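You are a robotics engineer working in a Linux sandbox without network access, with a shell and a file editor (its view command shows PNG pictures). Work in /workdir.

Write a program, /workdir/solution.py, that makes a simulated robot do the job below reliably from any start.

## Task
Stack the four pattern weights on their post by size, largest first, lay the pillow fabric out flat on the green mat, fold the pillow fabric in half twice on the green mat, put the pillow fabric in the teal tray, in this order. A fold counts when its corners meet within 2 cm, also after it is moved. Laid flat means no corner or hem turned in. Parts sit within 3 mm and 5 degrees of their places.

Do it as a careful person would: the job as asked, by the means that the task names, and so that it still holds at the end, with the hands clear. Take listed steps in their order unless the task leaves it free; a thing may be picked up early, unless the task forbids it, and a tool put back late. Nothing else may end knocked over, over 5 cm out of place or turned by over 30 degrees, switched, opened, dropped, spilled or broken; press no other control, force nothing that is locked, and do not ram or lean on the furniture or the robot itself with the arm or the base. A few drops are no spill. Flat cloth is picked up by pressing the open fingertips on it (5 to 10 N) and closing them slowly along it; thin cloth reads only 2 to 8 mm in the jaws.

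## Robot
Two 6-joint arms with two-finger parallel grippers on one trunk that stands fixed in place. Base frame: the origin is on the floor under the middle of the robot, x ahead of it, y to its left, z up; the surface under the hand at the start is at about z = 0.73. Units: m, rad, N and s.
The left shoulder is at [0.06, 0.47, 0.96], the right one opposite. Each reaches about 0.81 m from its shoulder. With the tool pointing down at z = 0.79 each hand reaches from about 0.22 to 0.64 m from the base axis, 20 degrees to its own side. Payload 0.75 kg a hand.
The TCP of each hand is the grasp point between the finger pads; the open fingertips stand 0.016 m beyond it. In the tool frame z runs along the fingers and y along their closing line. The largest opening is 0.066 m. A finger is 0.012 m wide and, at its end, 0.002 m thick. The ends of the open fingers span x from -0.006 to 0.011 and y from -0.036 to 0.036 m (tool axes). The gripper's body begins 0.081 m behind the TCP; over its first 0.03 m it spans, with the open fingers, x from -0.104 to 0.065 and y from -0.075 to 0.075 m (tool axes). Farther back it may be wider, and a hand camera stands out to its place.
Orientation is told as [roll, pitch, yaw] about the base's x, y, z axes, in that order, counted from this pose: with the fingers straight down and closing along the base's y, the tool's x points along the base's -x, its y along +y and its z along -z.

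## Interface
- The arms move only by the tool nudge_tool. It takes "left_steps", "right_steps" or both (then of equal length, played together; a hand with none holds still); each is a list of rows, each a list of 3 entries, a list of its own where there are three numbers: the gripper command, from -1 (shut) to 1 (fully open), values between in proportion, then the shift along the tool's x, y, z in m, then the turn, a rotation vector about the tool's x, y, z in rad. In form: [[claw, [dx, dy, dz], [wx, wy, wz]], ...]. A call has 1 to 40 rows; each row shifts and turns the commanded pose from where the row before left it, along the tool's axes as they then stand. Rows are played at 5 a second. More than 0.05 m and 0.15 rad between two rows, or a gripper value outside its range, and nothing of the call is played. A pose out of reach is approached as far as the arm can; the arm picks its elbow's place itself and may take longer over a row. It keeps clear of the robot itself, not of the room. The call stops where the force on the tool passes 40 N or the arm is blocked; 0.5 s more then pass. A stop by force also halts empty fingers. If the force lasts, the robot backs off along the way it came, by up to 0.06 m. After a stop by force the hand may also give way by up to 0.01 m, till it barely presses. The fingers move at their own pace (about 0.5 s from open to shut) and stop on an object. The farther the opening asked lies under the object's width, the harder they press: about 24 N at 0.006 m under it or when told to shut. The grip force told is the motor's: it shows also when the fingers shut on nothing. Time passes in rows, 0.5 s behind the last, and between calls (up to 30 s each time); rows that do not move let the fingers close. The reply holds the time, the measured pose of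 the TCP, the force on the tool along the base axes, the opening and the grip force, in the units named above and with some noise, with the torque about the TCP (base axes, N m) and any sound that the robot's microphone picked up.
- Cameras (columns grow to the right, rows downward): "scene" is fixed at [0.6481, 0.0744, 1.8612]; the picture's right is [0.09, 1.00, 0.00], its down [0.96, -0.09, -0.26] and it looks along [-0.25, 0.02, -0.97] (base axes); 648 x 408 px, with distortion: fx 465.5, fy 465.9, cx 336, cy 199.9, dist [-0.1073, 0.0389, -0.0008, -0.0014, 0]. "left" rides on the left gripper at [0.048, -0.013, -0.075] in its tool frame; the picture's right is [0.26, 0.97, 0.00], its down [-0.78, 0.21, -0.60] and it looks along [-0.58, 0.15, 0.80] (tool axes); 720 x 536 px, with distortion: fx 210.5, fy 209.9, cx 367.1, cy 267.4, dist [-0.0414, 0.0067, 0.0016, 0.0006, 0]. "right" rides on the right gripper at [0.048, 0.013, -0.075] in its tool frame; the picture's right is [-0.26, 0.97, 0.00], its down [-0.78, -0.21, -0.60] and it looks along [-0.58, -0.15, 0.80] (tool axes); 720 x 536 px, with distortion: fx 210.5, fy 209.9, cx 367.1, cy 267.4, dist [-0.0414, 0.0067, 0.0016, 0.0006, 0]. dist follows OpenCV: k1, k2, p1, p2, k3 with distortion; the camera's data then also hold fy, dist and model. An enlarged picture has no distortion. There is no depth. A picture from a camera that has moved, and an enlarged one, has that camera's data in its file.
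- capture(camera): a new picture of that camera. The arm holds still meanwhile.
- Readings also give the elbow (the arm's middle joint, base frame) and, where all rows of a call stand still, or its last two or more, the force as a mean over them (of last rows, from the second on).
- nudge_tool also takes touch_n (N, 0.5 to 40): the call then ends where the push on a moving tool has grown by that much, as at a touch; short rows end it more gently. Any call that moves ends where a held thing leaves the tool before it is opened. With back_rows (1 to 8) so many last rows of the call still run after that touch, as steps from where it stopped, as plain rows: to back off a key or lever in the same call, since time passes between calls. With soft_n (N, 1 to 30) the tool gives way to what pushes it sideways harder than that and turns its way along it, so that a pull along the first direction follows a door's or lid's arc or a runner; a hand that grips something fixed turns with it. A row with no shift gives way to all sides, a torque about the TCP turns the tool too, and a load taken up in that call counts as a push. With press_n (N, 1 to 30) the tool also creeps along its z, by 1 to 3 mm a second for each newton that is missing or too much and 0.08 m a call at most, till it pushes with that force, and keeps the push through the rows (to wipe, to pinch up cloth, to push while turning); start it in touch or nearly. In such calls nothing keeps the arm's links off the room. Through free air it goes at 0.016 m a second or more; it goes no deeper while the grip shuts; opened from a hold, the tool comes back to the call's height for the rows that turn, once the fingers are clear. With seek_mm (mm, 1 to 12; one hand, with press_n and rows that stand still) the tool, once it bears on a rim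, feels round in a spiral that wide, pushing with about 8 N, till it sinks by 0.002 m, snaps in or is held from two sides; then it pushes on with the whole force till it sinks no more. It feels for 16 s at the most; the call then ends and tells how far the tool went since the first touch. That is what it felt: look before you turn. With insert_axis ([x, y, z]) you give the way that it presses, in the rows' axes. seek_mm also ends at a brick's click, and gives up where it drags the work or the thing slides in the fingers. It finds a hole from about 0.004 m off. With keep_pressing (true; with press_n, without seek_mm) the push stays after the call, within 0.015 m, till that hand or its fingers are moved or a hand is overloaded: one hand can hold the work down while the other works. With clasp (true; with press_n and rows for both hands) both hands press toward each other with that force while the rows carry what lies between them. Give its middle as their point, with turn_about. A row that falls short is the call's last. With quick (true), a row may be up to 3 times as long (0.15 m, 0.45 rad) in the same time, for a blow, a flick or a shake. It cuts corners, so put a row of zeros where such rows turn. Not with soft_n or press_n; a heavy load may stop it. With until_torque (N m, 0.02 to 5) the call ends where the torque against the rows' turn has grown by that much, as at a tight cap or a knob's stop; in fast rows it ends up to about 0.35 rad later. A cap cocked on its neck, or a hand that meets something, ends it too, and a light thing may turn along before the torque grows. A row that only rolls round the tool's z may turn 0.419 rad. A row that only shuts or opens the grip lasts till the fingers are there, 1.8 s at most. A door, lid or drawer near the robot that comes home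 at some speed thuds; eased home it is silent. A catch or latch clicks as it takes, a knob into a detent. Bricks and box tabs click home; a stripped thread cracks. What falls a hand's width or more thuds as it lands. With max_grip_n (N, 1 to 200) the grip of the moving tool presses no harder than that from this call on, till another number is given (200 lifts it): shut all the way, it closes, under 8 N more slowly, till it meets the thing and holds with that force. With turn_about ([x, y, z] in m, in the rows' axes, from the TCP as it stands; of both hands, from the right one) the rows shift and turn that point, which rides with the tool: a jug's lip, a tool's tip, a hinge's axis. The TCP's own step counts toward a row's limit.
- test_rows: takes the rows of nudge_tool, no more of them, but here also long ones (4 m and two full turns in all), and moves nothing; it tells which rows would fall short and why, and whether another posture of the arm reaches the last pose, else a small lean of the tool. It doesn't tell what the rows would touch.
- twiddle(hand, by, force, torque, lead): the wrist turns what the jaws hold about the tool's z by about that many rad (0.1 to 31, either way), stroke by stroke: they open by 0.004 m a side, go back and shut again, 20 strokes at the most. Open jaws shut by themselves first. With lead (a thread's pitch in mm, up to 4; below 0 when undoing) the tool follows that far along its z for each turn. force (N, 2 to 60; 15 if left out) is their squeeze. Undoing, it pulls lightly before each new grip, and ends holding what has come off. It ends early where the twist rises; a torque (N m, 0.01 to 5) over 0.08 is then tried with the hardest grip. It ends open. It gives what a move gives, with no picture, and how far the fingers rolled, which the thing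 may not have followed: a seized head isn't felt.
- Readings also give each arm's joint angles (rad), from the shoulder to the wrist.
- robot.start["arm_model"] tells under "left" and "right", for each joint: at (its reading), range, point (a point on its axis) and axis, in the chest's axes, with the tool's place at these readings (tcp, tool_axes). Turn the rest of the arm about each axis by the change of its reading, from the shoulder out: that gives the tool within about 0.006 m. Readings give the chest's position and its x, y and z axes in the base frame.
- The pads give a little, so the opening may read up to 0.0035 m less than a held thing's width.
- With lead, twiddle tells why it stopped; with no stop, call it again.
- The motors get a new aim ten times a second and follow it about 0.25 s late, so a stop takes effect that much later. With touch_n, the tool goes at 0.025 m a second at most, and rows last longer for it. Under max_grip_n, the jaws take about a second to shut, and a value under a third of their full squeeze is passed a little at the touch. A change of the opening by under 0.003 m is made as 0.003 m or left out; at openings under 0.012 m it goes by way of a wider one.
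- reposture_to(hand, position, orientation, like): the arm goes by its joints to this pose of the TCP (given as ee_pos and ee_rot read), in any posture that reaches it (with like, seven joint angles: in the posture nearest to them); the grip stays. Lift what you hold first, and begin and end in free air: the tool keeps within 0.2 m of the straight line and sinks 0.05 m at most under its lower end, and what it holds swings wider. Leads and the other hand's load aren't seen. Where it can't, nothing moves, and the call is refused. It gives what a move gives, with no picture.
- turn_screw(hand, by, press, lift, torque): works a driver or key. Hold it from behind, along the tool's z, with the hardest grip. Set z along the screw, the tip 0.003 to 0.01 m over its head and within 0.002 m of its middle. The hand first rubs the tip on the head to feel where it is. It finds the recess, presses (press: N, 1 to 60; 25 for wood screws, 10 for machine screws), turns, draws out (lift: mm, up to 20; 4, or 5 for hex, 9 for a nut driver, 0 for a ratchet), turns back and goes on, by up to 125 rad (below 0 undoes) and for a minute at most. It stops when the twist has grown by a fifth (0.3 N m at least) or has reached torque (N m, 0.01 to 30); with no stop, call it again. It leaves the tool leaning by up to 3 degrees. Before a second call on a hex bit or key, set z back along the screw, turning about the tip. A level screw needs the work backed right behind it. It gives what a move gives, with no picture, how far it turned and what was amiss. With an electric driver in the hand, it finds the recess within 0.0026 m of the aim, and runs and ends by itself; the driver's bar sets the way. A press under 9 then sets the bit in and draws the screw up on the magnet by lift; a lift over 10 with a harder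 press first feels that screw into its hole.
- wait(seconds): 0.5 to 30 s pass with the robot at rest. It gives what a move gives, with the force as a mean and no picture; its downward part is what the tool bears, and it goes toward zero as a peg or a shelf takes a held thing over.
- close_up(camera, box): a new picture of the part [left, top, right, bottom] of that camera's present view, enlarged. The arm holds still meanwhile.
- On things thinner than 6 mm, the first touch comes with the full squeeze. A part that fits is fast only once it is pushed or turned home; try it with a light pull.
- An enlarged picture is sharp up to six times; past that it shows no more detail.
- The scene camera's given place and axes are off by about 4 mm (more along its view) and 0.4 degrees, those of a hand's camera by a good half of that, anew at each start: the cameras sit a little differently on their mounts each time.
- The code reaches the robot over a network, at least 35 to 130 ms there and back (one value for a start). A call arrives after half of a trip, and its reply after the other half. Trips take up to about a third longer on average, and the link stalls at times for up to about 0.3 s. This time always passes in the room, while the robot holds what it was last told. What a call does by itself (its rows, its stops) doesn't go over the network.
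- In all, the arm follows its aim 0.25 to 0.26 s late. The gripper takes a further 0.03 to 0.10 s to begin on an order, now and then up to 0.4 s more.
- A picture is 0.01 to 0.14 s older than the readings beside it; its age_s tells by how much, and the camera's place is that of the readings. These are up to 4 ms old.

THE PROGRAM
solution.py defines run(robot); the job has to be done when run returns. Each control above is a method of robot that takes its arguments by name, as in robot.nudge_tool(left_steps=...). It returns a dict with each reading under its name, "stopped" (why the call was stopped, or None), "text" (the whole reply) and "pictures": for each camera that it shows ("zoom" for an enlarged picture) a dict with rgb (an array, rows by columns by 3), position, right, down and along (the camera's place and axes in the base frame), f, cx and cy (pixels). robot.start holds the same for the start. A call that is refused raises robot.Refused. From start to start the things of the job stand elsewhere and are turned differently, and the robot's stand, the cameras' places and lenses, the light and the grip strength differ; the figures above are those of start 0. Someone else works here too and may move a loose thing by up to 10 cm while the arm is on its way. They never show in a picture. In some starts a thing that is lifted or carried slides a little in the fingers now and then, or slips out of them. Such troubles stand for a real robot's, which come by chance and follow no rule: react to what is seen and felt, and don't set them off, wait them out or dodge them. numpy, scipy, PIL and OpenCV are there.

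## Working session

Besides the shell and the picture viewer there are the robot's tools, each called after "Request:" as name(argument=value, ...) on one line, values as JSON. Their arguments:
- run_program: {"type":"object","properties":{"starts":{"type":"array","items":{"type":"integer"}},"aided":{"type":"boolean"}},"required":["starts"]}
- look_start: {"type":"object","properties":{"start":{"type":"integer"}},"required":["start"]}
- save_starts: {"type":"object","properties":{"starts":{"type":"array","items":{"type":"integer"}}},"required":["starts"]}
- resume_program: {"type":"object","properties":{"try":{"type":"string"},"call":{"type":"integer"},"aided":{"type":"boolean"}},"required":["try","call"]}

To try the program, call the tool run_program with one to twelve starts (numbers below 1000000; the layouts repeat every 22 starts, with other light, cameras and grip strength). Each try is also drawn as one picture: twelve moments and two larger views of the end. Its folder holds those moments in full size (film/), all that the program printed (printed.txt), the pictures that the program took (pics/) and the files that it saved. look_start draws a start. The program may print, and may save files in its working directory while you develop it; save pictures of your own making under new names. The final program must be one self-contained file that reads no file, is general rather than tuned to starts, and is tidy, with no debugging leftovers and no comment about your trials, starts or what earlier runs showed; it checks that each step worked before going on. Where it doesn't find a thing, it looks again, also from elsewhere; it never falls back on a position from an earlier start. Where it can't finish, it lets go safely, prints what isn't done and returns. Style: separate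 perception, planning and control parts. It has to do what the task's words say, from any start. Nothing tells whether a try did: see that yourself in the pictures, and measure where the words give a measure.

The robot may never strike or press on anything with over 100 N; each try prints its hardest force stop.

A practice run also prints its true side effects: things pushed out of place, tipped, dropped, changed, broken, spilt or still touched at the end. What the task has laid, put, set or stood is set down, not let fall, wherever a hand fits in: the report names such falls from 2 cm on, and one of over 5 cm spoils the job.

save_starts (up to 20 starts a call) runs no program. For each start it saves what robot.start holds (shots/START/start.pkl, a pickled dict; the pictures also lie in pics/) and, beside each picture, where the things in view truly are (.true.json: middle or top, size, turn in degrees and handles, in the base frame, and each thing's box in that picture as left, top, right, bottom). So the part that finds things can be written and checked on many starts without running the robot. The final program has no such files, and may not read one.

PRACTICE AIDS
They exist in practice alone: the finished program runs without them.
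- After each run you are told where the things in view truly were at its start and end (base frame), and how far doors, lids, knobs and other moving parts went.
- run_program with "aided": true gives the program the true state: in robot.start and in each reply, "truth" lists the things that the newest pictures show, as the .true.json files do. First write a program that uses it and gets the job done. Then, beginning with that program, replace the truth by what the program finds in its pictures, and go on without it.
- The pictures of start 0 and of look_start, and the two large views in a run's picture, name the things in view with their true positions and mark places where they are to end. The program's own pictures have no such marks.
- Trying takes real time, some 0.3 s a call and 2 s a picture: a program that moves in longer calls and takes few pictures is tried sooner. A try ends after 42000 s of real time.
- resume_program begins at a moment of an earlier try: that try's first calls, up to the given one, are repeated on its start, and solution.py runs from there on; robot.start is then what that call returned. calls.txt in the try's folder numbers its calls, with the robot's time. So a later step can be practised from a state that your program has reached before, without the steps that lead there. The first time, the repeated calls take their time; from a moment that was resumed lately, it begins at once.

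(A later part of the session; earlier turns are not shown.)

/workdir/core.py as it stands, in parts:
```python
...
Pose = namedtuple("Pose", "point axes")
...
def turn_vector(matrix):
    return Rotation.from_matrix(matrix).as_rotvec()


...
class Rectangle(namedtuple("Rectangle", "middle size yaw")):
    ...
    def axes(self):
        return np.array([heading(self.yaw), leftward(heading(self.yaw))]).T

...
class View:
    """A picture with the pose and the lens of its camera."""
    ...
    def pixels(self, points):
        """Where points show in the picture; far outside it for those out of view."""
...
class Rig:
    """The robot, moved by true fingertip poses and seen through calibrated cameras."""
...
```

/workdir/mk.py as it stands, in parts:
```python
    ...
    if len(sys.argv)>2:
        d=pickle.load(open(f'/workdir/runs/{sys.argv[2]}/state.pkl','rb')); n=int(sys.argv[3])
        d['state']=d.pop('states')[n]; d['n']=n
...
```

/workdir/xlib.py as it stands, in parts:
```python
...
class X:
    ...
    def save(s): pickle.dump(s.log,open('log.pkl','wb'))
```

Request:
run_program(starts=[0,3,8,10,18,19], aided=true)

```text
start 0: the program ran to its end; ended at 61 s after 70 calls; force stops 0; side effects: none; picture: runs/006_start0/film.png
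truly, at the start (base frame, m): weight post middle [0.554, -0.252, 0.772], turned 93.0 degrees; large pattern weight middle [0.424, -0.294, 0.744], turned -69.0 degrees; medium pattern weight middle [0.313, -0.263, 0.744], turned -69.0 degrees; small pattern weight middle [0.332, -0.328, 0.744], turned -79.0 degrees; tiny pattern weight middle [0.396, -0.222, 0.744], turned -69.0 degrees; pillow fabric middle [0.685, 0.479, 0.753], its own corners [[0.739, 0.59, 0.745], [0.573, 0.54, 0.739], [0.615, 0.371, 0.739], [0.809, 0.431, 0.747]], 27% lying open; green mat top [0.475, 0.075, 0.73], turned 90.0 degrees; fabric tray top [0.39, 0.48, 0.734], turned -93.0 degrees; pattern weight tray middle [0.369, -0.283, 0.736], turned -69.0 degrees; teal tray middle [0.39, 0.48, 0.75], turned -93.0 degrees
truly, at the end (base frame, m): weight post middle [0.554, -0.252, 0.772], turned 93.0 degrees; large pattern weight middle [0.424, -0.294, 0.744], turned -69.0 degrees; medium pattern weight middle [0.313, -0.263, 0.744], turned -69.0 degrees; small pattern weight middle [0.332, -0.328, 0.744], turned -79.0 degrees; tiny pattern weight middle [0.396, -0.222, 0.744], turned -69.0 degrees; pillow fabric middle [0.685, 0.479, 0.753], its own corners [[0.739, 0.59, 0.745], [0.573, 0.54, 0.739], [0.615, 0.371, 0.739], [0.809, 0.431, 0.747]], 27% lying open; green mat top [0.475, 0.075, 0.73], turned 90.0 degrees; fabric tray top [0.39, 0.48, 0.734], turned -93.0 degrees; pattern weight tray middle [0.369, -0.283, 0.736], turned -69.0 degrees; teal tray middle [0.39, 0.48, 0.75], turned -93.0 degrees

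start 3: the program ran to its end; ended at 61 s after 70 calls; force stops 0; side effects: none; picture: runs/006_start3/film.png
truly, at the start (base frame, m): weight post middle [0.569, -0.28, 0.772], turned -178.0 degrees; large pattern weight middle [0.437, -0.342, 0.744], turned -105.0 degrees; medium pattern weight middle [0.365, -0.253, 0.744], turned -105.0 degrees; small pattern weight middle [0.331, -0.317, 0.744], turned -63.0 degrees; tiny pattern weight middle [0.457, -0.268, 0.744], turned -105.0 degrees; pillow fabric middle [0.679, 0.483, 0.753], its own corners [[0.743, 0.588, 0.745], [0.573, 0.554, 0.739], [0.599, 0.382, 0.739], [0.798, 0.424, 0.747]], 28% lying open; green mat top [0.475, 0.075, 0.73], turned 90.0 degrees; fabric tray top [0.384, 0.413, 0.734], turned -91.0 degrees; teal tray middle [0.384, 0.413, 0.75], turned -91.0 degrees; pattern weight tray middle [0.399, -0.301, 0.736], turned -105.0 degrees; remnant basket middle [0.681, 0.48, 0.76], turned -80.0 degrees
truly, at the end (base frame, m): weight post middle [0.569, -0.28, 0.772], turned -178.0 degrees; large pattern weight middle [0.437, -0.342, 0.744], turned -105.0 degrees; medium pattern weight middle [0.365, -0.253, 0.744], turned -105.0 degrees; small pattern weight middle [0.331, -0.317, 0.744], turned -63.0 degrees; tiny pattern weight middle [0.457, -0.268, 0.744], turned -105.0 degrees; pillow fabric middle [0.679, 0.483, 0.753], its own corners [[0.743, 0.588, 0.745], [0.573, 0.554, 0.739], [0.599, 0.382, 0.739], [0.798, 0.424, 0.747]], 28% lying open; green mat top [0.475, 0.075, 0.73], turned 90.0 degrees; fabric tray top [0.384, 0.413, 0.734], turned -91.0 degrees; pattern weight tray middle [0.399, -0.301, 0.736], turned -105.0 degrees; teal tray middle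 [0.384, 0.413, 0.75], turned -91.0 degrees

start 8: the program ran to its end; ended at 60 s after 70 calls; force stops 0; side effects: none; picture: runs/006_start8/film.png
truly, at the start (base frame, m): weight post middle [0.56, -0.364, 0.772], turned -36.0 degrees; large pattern weight middle [0.422, -0.431, 0.744], turned -90.0 degrees; medium pattern weight middle [0.329, -0.364, 0.744], turned -90.0 degrees; small pattern weight middle [0.329, -0.442, 0.744], turned -90.0 degrees; tiny pattern weight middle [0.407, -0.353, 0.744], turned -172.0 degrees; pillow fabric middle [0.647, 0.311, 0.753], its own corners [[0.718, 0.412, 0.745], [0.546, 0.39, 0.739], [0.56, 0.217, 0.739], [0.761, 0.244, 0.747]], 28% lying open; green mat top [0.475, -0.025, 0.73], turned 90.0 degrees; fabric tray top [0.398, 0.363, 0.734], turned -87.0 degrees; pattern weight tray middle [0.375, -0.401, 0.736], turned -90.0 degrees
truly, at the end (base frame, m): weight post middle [0.56, -0.364, 0.772], turned -36.0 degrees; large pattern weight middle [0.422, -0.431, 0.744], turned -90.0 degrees; medium pattern weight middle [0.329, -0.364, 0.744], turned -90.0 degrees; small pattern weight middle [0.329, -0.442, 0.744], turned -90.0 degrees; tiny pattern weight middle [0.407, -0.353, 0.744], turned -172.0 degrees; pillow fabric middle [0.647, 0.311, 0.753], its own corners [[0.718, 0.412, 0.745], [0.546, 0.39, 0.739], [0.56, 0.217, 0.739], [0.761, 0.244, 0.747]], 28% lying open; green mat top [0.475, -0.025, 0.73], turned 90.0 degrees; fabric tray top [0.398, 0.363, 0.734], turned -87.0 degrees; teal tray middle [0.398, 0.363, 0.75], turned -87.0 degrees; pattern weight tray middle [0.375, -0.401, 0.736], turned -90.0 degrees

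start 10: the program ran to its end; ended at 61 s after 70 calls; force stops 0; side effects: none; picture: runs/006_start10/film.png
truly, at the start (base frame, m): weight post middle [0.583, -0.274, 0.772], turned 79.0 degrees; large pattern weight middle [0.467, -0.388, 0.744], turned -84.0 degrees; medium pattern weight middle [0.367, -0.329, 0.744], turned -84.0 degrees; small pattern weight middle [0.375, -0.407, 0.744], turned -84.0 degrees; tiny pattern weight middle [0.477, -0.314, 0.744], turned 145.0 degrees; pillow fabric middle [0.664, 0.413, 0.753], its own corners [[0.736, 0.513, 0.745], [0.564, 0.493, 0.739], [0.577, 0.319, 0.739], [0.778, 0.345, 0.747]], 27% lying open; green mat top [0.525, 0.025, 0.73], turned 90.0 degrees; fabric tray top [0.407, 0.382, 0.734], turned -88.0 degrees; teal tray middle [0.407, 0.382, 0.75], turned -88.0 degrees; pattern weight tray middle [0.417, -0.363, 0.736], turned -84.0 degrees
truly, at the end (base frame, m): weight post middle [0.583, -0.274, 0.772], turned 79.0 degrees; large pattern weight middle [0.467, -0.388, 0.744], turned -84.0 degrees; medium pattern weight middle [0.367, -0.329, 0.744], turned -84.0 degrees; small pattern weight middle [0.375, -0.407, 0.744], turned -84.0 degrees; tiny pattern weight middle [0.477, -0.314, 0.744], turned 145.0 degrees; pillow fabric middle [0.664, 0.413, 0.753], its own corners [[0.736, 0.513, 0.745], [0.564, 0.493, 0.739], [0.577, 0.319, 0.739], [0.778, 0.345, 0.747]], 27% lying open; green mat top [0.525, 0.025, 0.73], turned 90.0 degrees; fabric tray top [0.407, 0.382, 0.734], turned -88.0 degrees; teal tray middle [0.407, 0.382, 0.75], turned -88.0 degrees; pattern weight tray middle [0.417, -0.363, 0.736], turned -84.0 degrees

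start 18: the program ran to its end; ended at 63 s after 70 calls; force stops 0; side effects: none; picture: runs/006_start18/film.png
truly, at the start (base frame, m): weight post middle [0.583, -0.378, 0.772], turned -35.0 degrees; large pattern weight middle [0.452, -0.415, 0.744], turned -93.0 degrees; medium pattern weight middle [0.366, -0.35, 0.744], turned 42.0 degrees; small pattern weight middle [0.359, -0.421, 0.744], turned -93.0 degrees; tiny pattern weight middle [0.456, -0.338, 0.744], turned -93.0 degrees; pillow fabric middle [0.634, 0.409, 0.753], its own corners [[0.729, 0.487, 0.745], [0.557, 0.511, 0.739], [0.525, 0.34, 0.739], [0.726, 0.314, 0.747]], 27% lying open; green mat top [0.475, -0.025, 0.73], turned 90.0 degrees; fabric tray top [0.378, 0.379, 0.734], turned -94.0 degrees; pattern weight tray middle [0.407, -0.383, 0.736], turned -93.0 degrees
truly, at the end (base frame, m): weight post middle [0.583, -0.378, 0.772], turned -35.0 degrees; large pattern weight middle [0.452, -0.415, 0.744], turned -93.0 degrees; medium pattern weight middle [0.366, -0.35, 0.744], turned 42.0 degrees; small pattern weight middle [0.359, -0.421, 0.744], turned -93.0 degrees; tiny pattern weight middle [0.456, -0.338, 0.744], turned -93.0 degrees; pillow fabric middle [0.634, 0.409, 0.753], its own corners [[0.729, 0.487, 0.745], [0.557, 0.511, 0.739], [0.525, 0.34, 0.739], [0.726, 0.314, 0.747]], 27% lying open; green mat top [0.475, -0.025, 0.73], turned 90.0 degrees; fabric tray top [0.378, 0.379, 0.734], turned -94.0 degrees; teal tray middle [0.378, 0.379, 0.75], turned -94.0 degrees; pattern weight tray middle [0.407, -0.383, 0.736], turned -93.0 degrees

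start 19: the program ran to its end; ended at 61 s after 70 calls; force stops 0; side effects: none; picture: runs/006_start19/film.png
truly, at the start (base frame, m): weight post middle [0.54, -0.35, 0.772], turned 62.0 degrees; large pattern weight middle [0.392, -0.431, 0.744], turned -99.0 degrees; medium pattern weight middle [0.311, -0.349, 0.744], turned -99.0 degrees; small pattern weight middle [0.299, -0.426, 0.744], turned -99.0 degrees; tiny pattern weight middle [0.418, -0.368, 0.744], turned -69.0 degrees; pillow fabric middle [0.664, 0.326, 0.753], its own corners [[0.75, 0.415, 0.745], [0.577, 0.42, 0.739], [0.564, 0.246, 0.739], [0.766, 0.242, 0.747]], 27% lying open; green mat top [0.475, -0.025, 0.73], turned 90.0 degrees; fabric tray top [0.358, 0.355, 0.734], turned -89.0 degrees; pattern weight tray middle [0.351, -0.394, 0.736], turned -99.0 degrees; teal tray middle [0.358, 0.355, 0.75], turned -89.0 degrees
truly, at the end (base frame, m): weight post middle [0.54, -0.35, 0.772], turned 62.0 degrees; large pattern weight middle [0.392, -0.431, 0.744], turned -99.0 degrees; medium pattern weight middle [0.311, -0.349, 0.744], turned -99.0 degrees; small pattern weight middle [0.299, -0.426, 0.744], turned -99.0 degrees; tiny pattern weight middle [0.418, -0.368, 0.744], turned -69.0 degrees; pillow fabric middle [0.664, 0.326, 0.753], its own corners [[0.75, 0.415, 0.745], [0.577, 0.42, 0.739], [0.564, 0.246, 0.739], [0.766, 0.242, 0.747]], 27% lying open; green mat top [0.475, -0.025, 0.73], turned 90.0 degrees; fabric tray top [0.358, 0.355, 0.734], turned -89.0 degrees; teal tray middle [0.358, 0.355, 0.75], turned -89.0 degrees; pattern weight tray middle [0.351, -0.394, 0.736], turned -99.0 degrees
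```

```bash
cd /workdir; cut -c1-170 runs/006_start0/log.txt; for r in runs/006_start{3,8,10,18,19}; do echo $r; grep -E "\] (scene|left|right|end)" $r/log.txt | sed 's/array//g; s/  */ /g' | cut -d']' -f2- | tr -d '\n' | cut -c1-1500; echo; done
```

```text
[3 2s 3r] scene Rectangle(middle=array([0.472, 0.077]), size=array([0.42, 0.52]), yaw=np.float64(0.0)) [-0.0019 -0.0013  0.0018] [ 0.0514 -0.0855  0.2394]
[4 4s 4r]    left [0.3593 0.1626 0.8693] err [-0.7  2.6 -0.7] [-0.  -0.   0.2] F [-4.1, 3.1, 0.1] o 0.066 q [ 0.8   0.3   1.78  0.    0.97 -0.  ]
[4 4s 4r]    right [ 0.3603 -0.1599  0.8696] err [ 0.3  0.1 -0.4] [ 0.2  0.1 -0.2] F [-4.2, -3.0, 1.2] o 0.066 q [ 0.8   0.31  1.77  0.    0.97 -0.  ]
[5 4s 5r] left (array([-1.4,  0.7,  2.1]), array([-1.01, -0.25, -1.83]))
[6 4s 6r] right (array([-11.1,   7.9,  -1.7]), array([ 1.65, -1.54, -1.9 ]))
[7 7s 7r]    left [0.3303 0.1284 0.7813] err [ 0.3 -1.6  1.3] [-0.  -0.2  0.4] F [-1.1, 3.4, 2.0] o 0.066 q [ 0.9   0.55  1.72 -0.02  0.89  0.75]
[7 7s 7r]    right [ 0.3314 -0.1272  0.7816] err [1.4 2.8 1.6] [ 0.4 -0.1 -0.2] F [-3.2, -4.4, 1.2] o 0.066 q [0.87 0.55 1.69 0.01 0.93 0.64]
[8 7s 8r] left (array([ 0.4,  1.4, -1.2]), array([ 0.04,  0.08, -0.08]))
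[9 7s 9r] right (array([0.3, 1.5, 0.4]), array([-0.09,  0.08,  0.1 ]))
[10 10s 10r]    left [0.4523 0.1305 0.772 ] err [2.3 0.5 2. ] [0.2 0.3 0.2] F [-3.3, 3.7, 1.9] o 0.066 q [ 0.71  0.64  1.6  -0.01  0.62  1.34]
[10 10s 10r]    right [ 0.4494 -0.1295  0.7709] err [-0.6  0.5  0.9] [ 0.2  0.3 -0.2] F [-3.9, -4.2, 1.5] o 0.066 q [0.69 0.64 1.61 0.02 0.63 1.23]
[11 10s 11r] left (array([-1.1,  1. , -0.4]), array([ 0.09, -0.25,  0.02]))
[12 10s 12r] right (array([0.9, 0.1, 0.2]), array([-0.15, -0.19,  0.  ]))
[13 12s 14r]    left [0.5495 0.1507 0.8254] err [-0.5  0.7 -4.6] [0.3 0.8 0. ] F [-0.9, -0.1, -3.2] o 0.066 q [0.58 0.61 1.55 0.   0.41 0.63]
[13 12s 14r]    right [ 0.5473 -0.1516  0.8245] err [-2.7 -1.6 -5.5] [-0.2  1.  -0.4] F [0.2, 0.1, -2.9] o 0.066 q [0.56 0.61 1.55 0.03 0.43 0.53]
[14 12s 15r] left (array([-0.5, -0.1, -0.1]), array([-0.1 ,  0.03,  0.01]))
[15 12s 16r] right (array([ 0. ,  0. , -0.3]), array([ 0.06, -0.05,  0.05]))
[16 15s 18r]    left [0.5798 0.2407 0.8592] err [-0.2  0.7 -0.8] [-0.2  0.3  0.2] F [-6.7, 4.1, 0.9] o 0.066 q [ 0.42  0.68  1.19 -0.01  1.04 -0.26]
[16 15s 18r]    right [ 0.5802 -0.2413  0.8587] err [ 0.2 -1.3 -1.3] [0.4 0.4 0. ] F [-7.7, -4.1, -0.4] o 0.066 q [ 0.39  0.69  1.17  0.02  1.07 -0.36]
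[17 15s 18r] left (array([-0.1, -0.2,  1. ]), array([-0.07,  0.04, -0.09]))
[18 15s 19r] right (array([-0.8, -0.2, -1.9]), array([-0.12,  0.03, -0.1 ]))
[19 17s 21r]    left [0.4989 0.3393 0.8671] err [-1.1 -0.7 -2.9] [-0.1  0.4  0.3] F [6.1, -2.3, -1.6] o 0.066 q [ 0.29  0.47  1.5  -0.01  1.19 -1.05]
[19 17s 21r]    right [ 0.4999 -0.3395  0.8659] err [-0.1  0.5 -4.1] [ 0.7  0.6 -0. ] F [7.5, 2.3, -1.8] o 0.066 q [ 0.27  0.49  1.47  0.02  1.22 -1.16]
[20 17s 22r] left (array([ 0.1,  0.2, -0.1]), array([-0.06,  0.08,  0.04]))
[21 17s 22r] right (array([0.5, 0.6, 1.3]), array([-0.05, -0.07,  0.01]))
[22 20s 24r]    left [0.359  0.3389 0.8622] err [-1.  -1.   2.2] [-0.3 -0.1  0.1] F [5.6, -1.7, -0.1] o 0.066 q [ 0.41  0.09  2.1  -0.01  0.96 -0.96]
[22 20s 24r]    right [ 0.3597 -0.338   0.8608] err [-0.3  2.   0.8] [ 0.5  0.3 -0.2] F [6.0, 2.7, -0.3] o 0.066 q [ 0.39  0.11  2.08  0.02  0.99 -1.06]
[23 20s 24r] left (array([ 0. , -0.2, -0.5]), array([0.02, 0.05, 0.07]))
[24 20s 25r] right (array([ 1.7, -0.7, -0.4]), array([0.21, 0.21, 0.1 ]))
[25 22s 27r]    left [0.3276 0.1991 0.8303] err [-2.4 -0.9  0.3] [ 0.  -0.1  0.1] F [1.6, -0.7, 1.6] o 0.066 q [ 0.79  0.16  2.19 -0.02  0.51 -0.36]
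[25 22s 27r]    right [ 0.3283 -0.2002  0.8314] err [-1.7 -0.2  1.4] [0.2 0.2 0.1] F [0.7, 0.9, 3.2] o 0.066 q [ 0.76  0.16  2.18  0.02  0.54 -0.48]
[26 22s 27r] left (array([-0.4, -0. , -0.1]), array([-0.1 , -0.03,  0.03]))
[27 22s 28r] right (array([ 0.1, -0.6,  0.7]), array([-0.11,  0.01,  0.04]))
[28 24s 30r]    left [0.4389 0.1598 0.781 ] err [-1.1 -0.2  1. ] [-0. -0. -0.] F [-3.6, 2.9, 2.3] o 0.066 q [ 0.68  0.49  1.94 -0.    0.23 -0.87]
[28 24s 30r]    right [ 0.4403 -0.16    0.7812] err [ 0.3 -0.   1.2] [0.1 0.1 0.2] F [-4.1, -2.1, 1.9] o 0.066 q [ 0.66  0.5   1.92  0.05  0.26 -1.01]
[29 24s 31r] left (array([ 0.1, -0.1, -0.2]), array([-0.18,  0.1 , -0.04]))
[30 24s 32r] right (array([ 0.8, -0.2, -0.3]), array([ 0.04, -0.01, -0.07]))
[31 27s 34r]    left [0.4203 0.1708 0.9479] err [ 0.3  0.8 -2.1] [-0.1  0.4  0.1] F [-0.1, 0.6, -4.1] o 0.066 q [ 0.69  0.22  1.64 -0.01  1.    0.03]
[31 27s 34r]    right [ 0.4192 -0.1714  0.9496] err [-0.8 -1.4 -0.4] [-0.   0.3  0.1] F [0.5, 0.7, -4.0] o 0.066 q [ 0.67  0.22  1.64  0.02  1.03 -0.07]
[32 27s 35r] left (array([ 0. ,  0.3, -0.1]), array([ 0.08, -0.01,  0.05]))
[33 27s 36r] right (array([-0. , -0.3,  0.2]), array([ 0.29,  0.06, -0.28]))
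[33 27s 36r] left [ -2.    2.7 -10.7  14.1  -2.8 -43.5   0.    1.4  -7.1  -0.  -12.7  -0.   -6.9   2.9  -2.5  -0.9   0.2   2.   -2.    0.8  -2.5   1.5  -2.5   0.1]
[33 27s 36r] right [  2.2  -4.7  -0.9  -7.8 -31.9  41.3   0.   -4.3  -5.4  -0.2 -25.1  -0.   -9.7   1.5  -1.2  -1.1   5.9   2.2   1.8   2.7   0.2   0.4  -3.   -0.1]
[40 33s 41r]    right [ 0.4215 -0.2921  0.7902] err [-2.5  1.9  0.2] [ 0.8  0.3 -0.3] F [-4.1, -1.9, 1.3] o 0.066 q [ 0.43  0.45  1.84  0.03  0.89 -0.06]
[42 34s 43r]    right [ 0.3135 -0.2605  0.7912] err [0.5 2.5 1.2] [ 0.6  0.2 -0.4] F [4.0, 2.5, -1.6] o 0.066 q [ 0.66  0.27  2.15  0.02  0.75 -0.07]
[44 36s 44r]    right [ 0.331  -0.3278  0.7899] err [-1.   0.2 -0.1] [0.7 0.3 0. ] F [4.8, 2.7, -2.2] o 0.066 q [ 0.45  0.22  2.24  0.03  0.72 -0.08]
[46 37s 46r]    right [ 0.3956 -0.218   0.7909] err [-0.4  4.   0.9] [0.5 0.3 0.2] F [-3.9, -3.3, 0.4] o 0.066 q [ 0.62  0.49  1.76  0.02  0.92 -0.07]
[49 40s 48r]    right [ 0.553  -0.2487  0.8792] err [-1.   3.3 -0.8] [ 0.7  0.2 -0.2] F [-9.2, -4.6, -1.2] o 0.066 q [ 0.4   0.77  0.93  0.02  1.47 -0.05]
[51 41s 49r]    right [ 0.5802 -0.2366  0.8393] err [-1.2  3.3 -0.7] [ 0.6  0.4 -0.1] F [-11.4, -4.2, -0.7] o 0.066 q [ 0.4   0.96  0.7   0.02  1.52 -0.05]
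[53 42s 51r]    right [ 0.5507 -0.2494  0.8339] err [-3.3  2.6 -6.1] [ 0.4  1.1 -0.1] F [11.2, 4.9, -1.5] o 0.066 q [ 0.4   0.81  1.    0.02  1.38 -0.05]
[55 43s 52r]    right [ 0.5497 -0.2495  0.829 ] err [-4.3  2.5 -7. ] [ 0.5  1.1 -0.1] F [6.9, 3.4, 0.4] o 0.066 q [ 0.4   0.81  1.02  0.02  1.36 -0.05]
[56 44s 52r]    right [ 0.551  -0.2493  0.8289] err [-2.9  2.7 -3.1] [0.6 0.7 0.1] F [-0.4, -0.8, 2.5] o 0.066 q [ 0.4   0.81  1.02  0.02  1.35 -0.05]
[57 45s 53r]    right [ 0.5518 -0.249   0.8275] err [-2.2  3.  -0.5] [0.7 0.5 0.1] F [1.6, 0.9, 2.5] o 0.066 q [ 0.4   0.81  1.02  0.02  1.34 -0.06]
[58 46s 53r]    right [ 0.5514 -0.249   0.8239] err [-2.6  3.  -0.1] [ 0.6  0.6 -0.1] F [2.2, 1.1, 2.8] o 0.066 q [ 0.4   0.82  1.03  0.02  1.34 -0.05]
[59 46s 53r]    right [ 0.5518 -0.2491  0.82  ] err [-2.2  2.9  0. ] [ 0.6  0.6 -0.1] F [1.1, 1.0, 2.2] o 0.066 q [ 0.4   0.83  1.03  0.02  1.33 -0.05]
[60 47s 54r]    right [ 0.5517 -0.2492  0.8194] err [-2.3  2.8 -0.6] [0.6 0.7 0. ] F [0.1, -0.3, 1.7] o 0.066 q [ 0.4   0.83  1.03  0.02  1.33 -0.05]
[61 48s 55r]    right [ 0.5516 -0.2492  0.8192] err [-2.4  2.8 -0.8] [0.6 0.7 0. ] F [1.2, -0.2, 1.6] o 0.066 q [ 0.4   0.83  1.03  0.02  1.33 -0.05]
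[62 49s 55r]    right [ 0.5515 -0.2492  0.8189] err [-2.5  2.8 -1.1] [0.6 0.7 0. ] F [-1.4, -0.1, 1.4] o 0.066 q [ 0.4   0.83  1.03  0.02  1.33 -0.05]
[63 50s 55r]    right [ 0.5511 -0.2492  0.8189] err [-2.9  2.8 -1.1] [0.6 0.7 0. ] F [-0.2, -0.8, 1.8] o 0.066 q [ 0.4   0.83  1.03  0.02  1.33 -0.05]
[64 51s 56r]    right [ 0.5509 -0.2492  0.8185] err [-3.1  2.8 -1.5] [ 0.5  0.8 -0.1] F [0.1, 0.5, 1.5] o 0.066 q [ 0.4   0.83  1.03  0.02  1.33 -0.05]
[65 53s 57r]    right [ 0.551  -0.2495  0.818 ] err [-3.   2.5 -2. ] [ 0.5  0.8 -0.1] F [-1.0, -0.4, 0.8] o 0.066 q [ 0.4   0.83  1.03  0.02  1.33 -0.05]
[66 54s 58r]    right [ 0.5509 -0.2495  0.8176] err [-3.1  2.5 -2.4] [ 0.5  0.8 -0.1] F [-1.0, -0.4, 1.6] o 0.066 q [ 0.4   0.83  1.03  0.02  1.33 -0.05]
[67 58s 60r]    left [0.6831 0.4799 0.8841] err [-1.9  0.9 -5.9] [-0.7  0.5  0.2] F [-10.9, -0.5, -0.7] o 0.066 q [-0.01  0.82  0.87 -0.    1.13  0.05]
[70 61s 63r] end
runs/006_start3
 scene Rectangle(middle=([0.467 , 0.0679]), size=([0.42, 0.52]), yaw=np.float64(0.006535854525718157)) [-0.0041 -0.0004 -0.0045] [ 0.1181 -0.1566 0.0261] left (([-7.5, -6.9, 4.7]), ([ 1.66, -0.19, 0.84])) right (([ -8.3, -12.7, 3.5]), ([ 0.23, -0.06, 1.53])) left (([-1.8, -1.5, -0. ]), ([-0.04, -0.08, -0.07])) right (([-2.3, 3.2, 0.4]), ([-0.3 , 0.11, -0.03])) left (([-2.1, 1.8, -0.8]), ([ 0.25, -0.22, -0. ])) right (([-0.7, -0.9, -0.7]), ([-0.36, -0.1 , -0.03])) left (([-0.9, -0.4, -0.4]), ([-0.1 , -0.04, -0.03])) right (([-1.1, 0.9, 0.2]), ([0.13, 0.02, 0.17])) left (([-0.2, -1. , 0.1]), ([ 0.02, -0.14, 0.01])) right (([-1. , -0.4, -0.6]), ([-0.13, -0.02, -0.11])) left (([-0.2, -0.2, -0.4]), ([ 0.02, -0. , 0.12])) right (([ 0.8, -0.2, 0.8]), ([-0.19, 0.04, -0.04])) left (([ 0.2, 0.4, -0.1]), ([-0.06, -0.03, -0.01])) right (([ 0.8, -0.1, -0.1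]), ([-0.03, 0.06, 0.07])) left (([-0.4, -0.1, 0.4]), ([-0.06, -0.11, 0.04])) right (([-0.1, -0.7, 0.3]), ([-0.12, 0.03, -0.05])) left (([-0.2, 0.2, -0.3]), ([-0.12, 0.02, -0.13])) right (([0.2, 0.1, 0. ]), ([-0.03, -0.11, -0.14])) left (([-0.2, 0.4, 0.6]), ([-0.1 , 0.1 , 0.03])) right (([-0.8, -0.2, 0.2]), ([ 0.07, -0.06, -0.09])) left [ 2.6 -9.9 -2.1 -35. 26.1 36.5 0. 0.5 -5.7 -1.6 -21.7 -0. -6.5 -11.2 -1.9 3.5 8.9 -2.6 1.4 1.2 -4.6 1. -3.8 -0.3] right [ 3.6 -16.2 -1.9 -6.1 14.5 -15.7 0. -2.5 -11.2 0.6 -8.3 -0. -3.5 -9.1 -3. -1.9 16.4 3.6 5.1 0.3 -3.7 2. -5.6 0.1] end

runs/006_start8
 scene Rectangle(middle=([ 0.483, -0.023]), size=([0.42, 0.52]), yaw=np.float64(0.0)) [ 0.0107 -0.0015 -0.0068] [-0.0383 0.5403 0.4368] left (([3. , 1.5, 0.7]), ([-2.67, -0.48, -0.07])) right (([5.2, 5.5, 1.4]), ([ 0.6 , -1.34, 0.09])) left (([-0.9, -1. , -0.7]), ([-0.11, 0.31, -0.06])) right (([0.2, 0.3, 0.1]), ([-0. , 0.02, 0.05])) left (([-0.2, -1.9, 0.6]), ([-0.18, 0.05, -0.03])) right (([ 0. , -0.2, -0.2]), ([-0.03, 0.1 , -0.01])) left (([-0.2, 0.7, -0.4]), ([ 0.16, -0.21, 0.17])) right (([-0.7, -0.1, 0. ]), ([ 0.04, -0.17, 0.15])) left (([-0.2, 0.2, 0.3]), ([-0.17, -0.01, -0.08])) right (([-0.1, 0.3, -0.6]), ([0.1 , 0.18, 0.01])) left (([ 0.7, 0.2, -0. ]), ([-0.07, -0.03, 0.07])) right (([ 1. , 0.1, -0. ]), ([0.13, 0.12, 0.04])) left (([ 0.2, -0. , -0.8]), ([-0.06, 0. , -0.03])) right (([ 0.1, 0. , -0.7]), ([ 0.01, -0.01, -0.03])) left (([-0.4, 0.2, -0.2]), ([ 0.02, -0.14, -0.01])) right (([ 0.1, -0.3, 0.1]), ([-0.06, 0.07, 0.06])) left (([-0. , -0.1, 0.1]), ([ 0.04, -0.03, -0.01])) right (([0.2, 0. , 0.3]), ([-0.04, -0.01, -0.08])) left (([-0. , 0. , 0.5]), ([ 0.05, -0.01, -0.02])) right (([-0.4, -0.6, 0.1]), ([ 0.17, -0.08, -0.05])) left [ -6.9 7.6 -10.4 37.6 -32.2 -35.9 -0. 0.1 -13.5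 -0.8 -8.5 0. -2.3 3.4 -1.8 -5.1 -1.3 6.9 3. 0.5 -1.1 -4.4 3.8 -0. ] right [ 1.3 -1.1 -0.5 -13.1 -16.9 7. -0. 1.5 -9. 0. -4. -0. 3.6 3.1 -1.9 2.8 0.1 1.3 -0.1 0.6 -2.4 -0.2 -1.3 -0. ] end

runs/006_start10
 scene Rectangle(middle=([0.525, 0.025]), size=([0.42, 0.52]), yaw=np.float64(0.0)) [0.0012 0.0012 0.0046] [-0.0797 0.1251 0.1123] left (([6.2, 8.2, 4. ]), ([ 2.21, 2.95, -1.22])) right (([-2.4, 2.4, 0.3]), ([ 2.63, -2. , -0.38])) left (([ 0.3, -1. , -1. ]), ([ 0.27, -0.11, 0.02])) right (([-0.6, -2.1, -0.3]), ([-0.2 , 0.23, -0.08])) left (([ 0.3, -0.7, 0.8]), ([-0.06, -0.13, 0.03])) right (([-2.5, -1.8, -1. ]), ([-0.22, 0.07, 0.03])) left (([-1.6, -0.1, -0.8]), ([-0.13, -0.04, -0.23])) right (([-0.6, -0. , -0. ]), ([ 0.11, -0.04, 0.15])) left (([-0.6, 0.9, 0.1]), ([ 0. , -0.08, -0.02])) right (([-0.3, -0.3, -0.6]), ([ 0.06, -0.07, -0.12])) left (([-0.9, -0.1, -1.2]), ([-0.26, -0.18, -0.09])) right (([ 1. , 0.2, -0.4]), ([ 0.17, -0.01, 0.04])) left (([ 0.5, -0.3, -0.1]), ([-0.1 , -0.11, 0.01])) right (([1. , 0.7, 1. ]), ([-0.02, 0.05, 0.06])) left (([-0.5, 0. , 0.3]), ([-0.11, 0.07, 0.01])) right (([ 0.2, -0.2, 0. ]), ([-0. , -0.03, 0.1 ])) left (([-0.4, -0.5, 0.1]), ([-0.25, 0.13, -0.2 ])) right (([1.3, 0.8, 0.5]), ([-0.05, -0.04, -0. ])) left (([ 0. , -0.5, -0. ]), ([ 0.07, 0.01, -0.03])) right (([-0.3, -0.2, 0.1]), ([-0. , -0.09, -0.05])) left [ -1. 8.2 -6.3 13.1 69.3 -30.2 -0. -3.9 -5.8 -0.3 -11.3 -0. 11.9 2.5 -1.8 -1.9 -1.4 1. 1.4 -0.9 -2.5 -1.4 -3.6 0.2] right [ -2.6 6.7 -2.6 14.7 -52. -7.3 -0. -5.3 3.4 0.2 -11.5 0. -10.4 -1.2 -0.4 2. -3. -2.6 -1.5 -2.9 -2.2 4.2 -3.8 0.2] end

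runs/006_start18
 scene Rectangle(middle=([ 0.479, -0.012]), size=([0.42, 0.52]), yaw=np.float64(0.0)) [0.0014 0.0159 0.0016] [-0.5477 0.2164 -0.1485] left (([ 2.8, 9.4, -0.4]), ([ 1.18, -1.41, 1.03])) right (([ 5.4, 13.8, -2.8]), ([-2.02, -0.67, 0.82])) left (([-1.1, 0.9, -0.6]), ([ 0.16, -0.2 , -0.08])) right (([0.6, 0.2, 0.3]), ([-0.03, 0.08, 0.01])) left (([ 0.8, -0.8, 0.2]), ([-0.01, 0.2 , -0.03])) right (([0.6, 0.9, 0.3]), ([0.18, 0.22, 0.03])) left (([-0.3, 0.4, 0.4]), ([ 0.02, -0.19, 0.09])) right (([ 0.5, -0.1, 0.4]), ([-0.03, -0.29, 0.05])) left (([-0.3, -0.8, 0.7]), ([ 0.14, -0.05, -0.01])) right (([-0.8, 0.1, -1.2]), ([ 0.01, 0.02, -0.14])) left (([-0.2, 0.2, -0.4]), ([-0.1 , 0.04, 0.07])) right (([-0.8, 0.6, -0.8]), ([0.21, 0.14, 0.04])) left (([ 0.6, 0.2, -0.3]), ([-0.15, -0.01, -0.02])) right (([0.7, 0.4, 0.4]), ([ 0.08, -0.13, -0. ])) left (([-0.4, 0.2, 0.4]), ([ 0.09, -0.12, 0.03])) right (([ 0.2, -0.6, 0.2]), ([-0.05, -0.03, 0.05])) left (([-0.5, 0.3, 0. ]), ([-0.04, 0.05, -0.05])) right (([0.8, 0.2, 0.3]), ([-0.02, 0.01, -0.09])) left (([0.1, 0.1, 0.3]), ([-0.11, -0.01, 0.11])) right (([-0.2, -0.3, -0.1]), ([ 0.16, -0.04, -0.01])) left [ 6. -0.5 0.1 -38.7 3.7 48.4 -0. 3.7 -11.3 -1. -1.4 -0. 3.6 11.4 -2.4 0.4 -2.5 -6. -0.3 -0.2 -1.3 -1.4 -3.2 -0.1] right [ 5.7 -3. 5.9 -33.3 14. 12.8 0. 1.4 -8.7 -0.2 -31.3 -0. 7.6 14. -1.4 -1.2 -0.7 5.7 -1.1 0.7 1.8 3.3 1.1 -0.1] end

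runs/006_start19
 scene Rectangle(middle=([ 0.481, -0.011]), size=([0.42, 0.52]), yaw=np.float64(0.0)) [-0.0003 0.0152 -0.002 ] [-0.4055 0.0025 0.1033] left (([ 7.8, 13.4, -3.8]), ([ 2.08, -2.84, -5.46])) right (([-0.4, 19.3, -1.3]), ([ 0.58, -0.94, -1.58])) left (([ -1.5, -24.4, -0.6]), ([0.2 , 0.11, 0.07])) right (([0.2, 3. , 0.3]), ([ 0.12, -0.2 , 0.22])) left (([-8.1, 27.9, -0.1]), ([-0.3 , -0.08, 0.31])) right (([ 1.6, -0. , 0.5]), ([-0.24, -0.22, -0.04])) left (([ 2.2, -8.4, 4.1]), ([-1.18, 0.37, -0.58])) right (([-0.4, -0.2, -0.1]), ([-0.02, -0.18, 0.09])) left (([ 1.2, -1.6, 1.4]), ([-0.15, -0.04, -0.18])) right (([-0.6, -0.1, -0.9]), ([0.15, 0.09, 0. ])) left (([0.4, 0.6, 0.3]), ([-0.13, -0.06, 0.07])) right (([0.1, 0.3, 0.3]), ([-0.01, 0.04, 0.03])) left (([ 0. , 0.3, -0.3]), ([ 0.01, -0.01, 0.09])) right (([ 0.3, -0.2, -0.1]), ([ 0.06, -0.05, 0.02])) left (([-0.5, -0. , -0.1]), ([ 0.01, -0.1 , 0.17])) right (([-0.2, -0.1, -0. ]), ([-0.05, 0.03, -0.07])) left (([ 0. , -0.2, 0.4]), ([-0.06, 0.03, -0.04])) right (([0.6, 0.1, 0.2]), ([-0.03, 0.07, 0.01])) left (([ 0. , -0.2, 0.5]), ([ 0.08, 0.02, -0.02])) right (([ 0. , -0.4, -0.1]), ([ 0.14, -0.06, -0. ])) left [ 8.2 3.2 -2.4 -60.3 -5.8 -49.8 -0. -2.4 -9.9 -0.8 -5.5 0. 3.5 10.5 -3.7 0.6 -1.2 -8.2 0.1 0.7 0.1 -1.4 0.2 0.1] right [ 2.8 -5.7 -4.8 -20.7 -7.9 42.6 -0. -2. -8.7 0.2 -8.2 -0. 2. 15.2 -2.9 -0.4 6.7 2.8 2.2 3. 0. -4.5 -2.8 -0.1] end
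```

```bash
cd /workdir; cat > ld.py <<'EOF'
import os; os.environ['OMP_NUM_THREADS']='1'
import pickle, glob, json, sys, time
from core import *
from PIL import Image
np.set_printoptions(precision=4,suppress=True,linewidth=220)
def views(run):
    out=[]
    for d in pickle.load(open(f'/workdir/runs/{run}/views.pkl','rb')):
        v=View.__new__(View); v.__dict__.update(d); v.rgb=cv2.imdecode(d['png'],1); v.pose=Pose(*d['pose']); v.tips={h:Pose(*p) for h,p in d['tips'].items()}; v.run=run; out.append(v)
    return out
def state(run): return pickle.load(open(f'/workdir/runs/{run}/state.pkl','rb'))
def runs(pat): return sorted([os.path.basename(r) for r in glob.glob('/workdir/runs/'+pat) if os.path.exists(r+'/views.pkl')],key=lambda r:(r.split('_')[0],int(r.split('start')[1].split('_')[0])))
def start(i): return pickle.load(open(f'/workdir/shots/{i}/start.pkl','rb'))
def sheet(ims,cols,w=None,out='/workdir/tmp/a.png',labels=None):
    ims=[np.uint8(i*255) if i.dtype==bool else i for i in ims]
    ims=[np.ascontiguousarray(np.dstack([i]*3) if i.ndim==2 else i) for i in ims]
    if w: ims=[cv2.resize(i,(w,int(i.shape[0]*w/i.shape[1])),interpolation=cv2.INTER_AREA if w<i.shape[1] else cv2.INTER_CUBIC) for i in ims]
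    H=max(i.shape[0] for i in ims); W=max(i.shape[1] for i in ims); M=np.zeros((H*((len(ims)+cols-1)//cols),W*cols,3),np.uint8)
    for k,i in enumerate(ims):
        i=i.copy()
        if labels:
            for c,t in (((0,0,0),3),((255,255,0),1)): cv2.putText(i,str(labels[k]),(3,14),0,0.45,c,t,cv2.LINE_AA)
        M[H*(k//cols):H*(k//cols)+i.shape[0],W*(k%cols):W*(k%cols)+i.shape[1]]=i
    Image.fromarray(M).save(out)
EOF
python3 -c "
from ld import *
for i in range(4):
    s=start(i)
    class R: start=s
    r=Rig(R); print([(r.arms[h].mount.point, turn_vector(r.arms[h].mount.axes),s['pictures'][h]['cx'],s['pictures'][h]['cy']) for h in ['right']])
ims=[]
for run in runs('006*'):
    V=[v for v in views(run) if v.hand=='right']; v=V[1]; t=v.tips['right']
    im=cv2.resize(v.rgb[190:290,260:500],None,fx=4,fy=4,interpolation=cv2.INTER_CUBIC)
    for y in (-.033,.033):
        for x in (-.006,0,.006):
            u=v.pixels(t.point+t.axes@[x,y,0]); cv2.circle(im,tuple(int(a) for a in (u-[260,190]+.5)*4),2,(255,0,0),-1)
    ims.append(np.uint8(255*(im/255)**0.6))
sheet(ims,2)
ims=[]
for run in runs('006*')[1:5]:
    V={v.n:v for v in views(run)}
    ims+=[V[36].rgb,V[37].rgb,V[41].rgb[60:330,160:580],V[50].rgb[60:330,160:580],V[54].rgb[60:330,160:580]]
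sheet(ims,5,390,'tmp/b.png')
"
```

```text
[(array([ 0.0472,  0.0114, -0.0908]), array([-0.4483, -0.5796,  1.7592]), 367.1, 267.4)]
[(array([ 0.0462,  0.0134, -0.0904]), array([-0.4501, -0.5811,  1.758 ]), 367.1, 267.4)]
[(array([ 0.0467,  0.0119, -0.0907]), array([-0.4476, -0.5833,  1.7592]), 367.1, 267.4)]
[(array([ 0.0465,  0.0118, -0.0905]), array([-0.4485, -0.5829,  1.7588]), 367.1, 267.4)]
```

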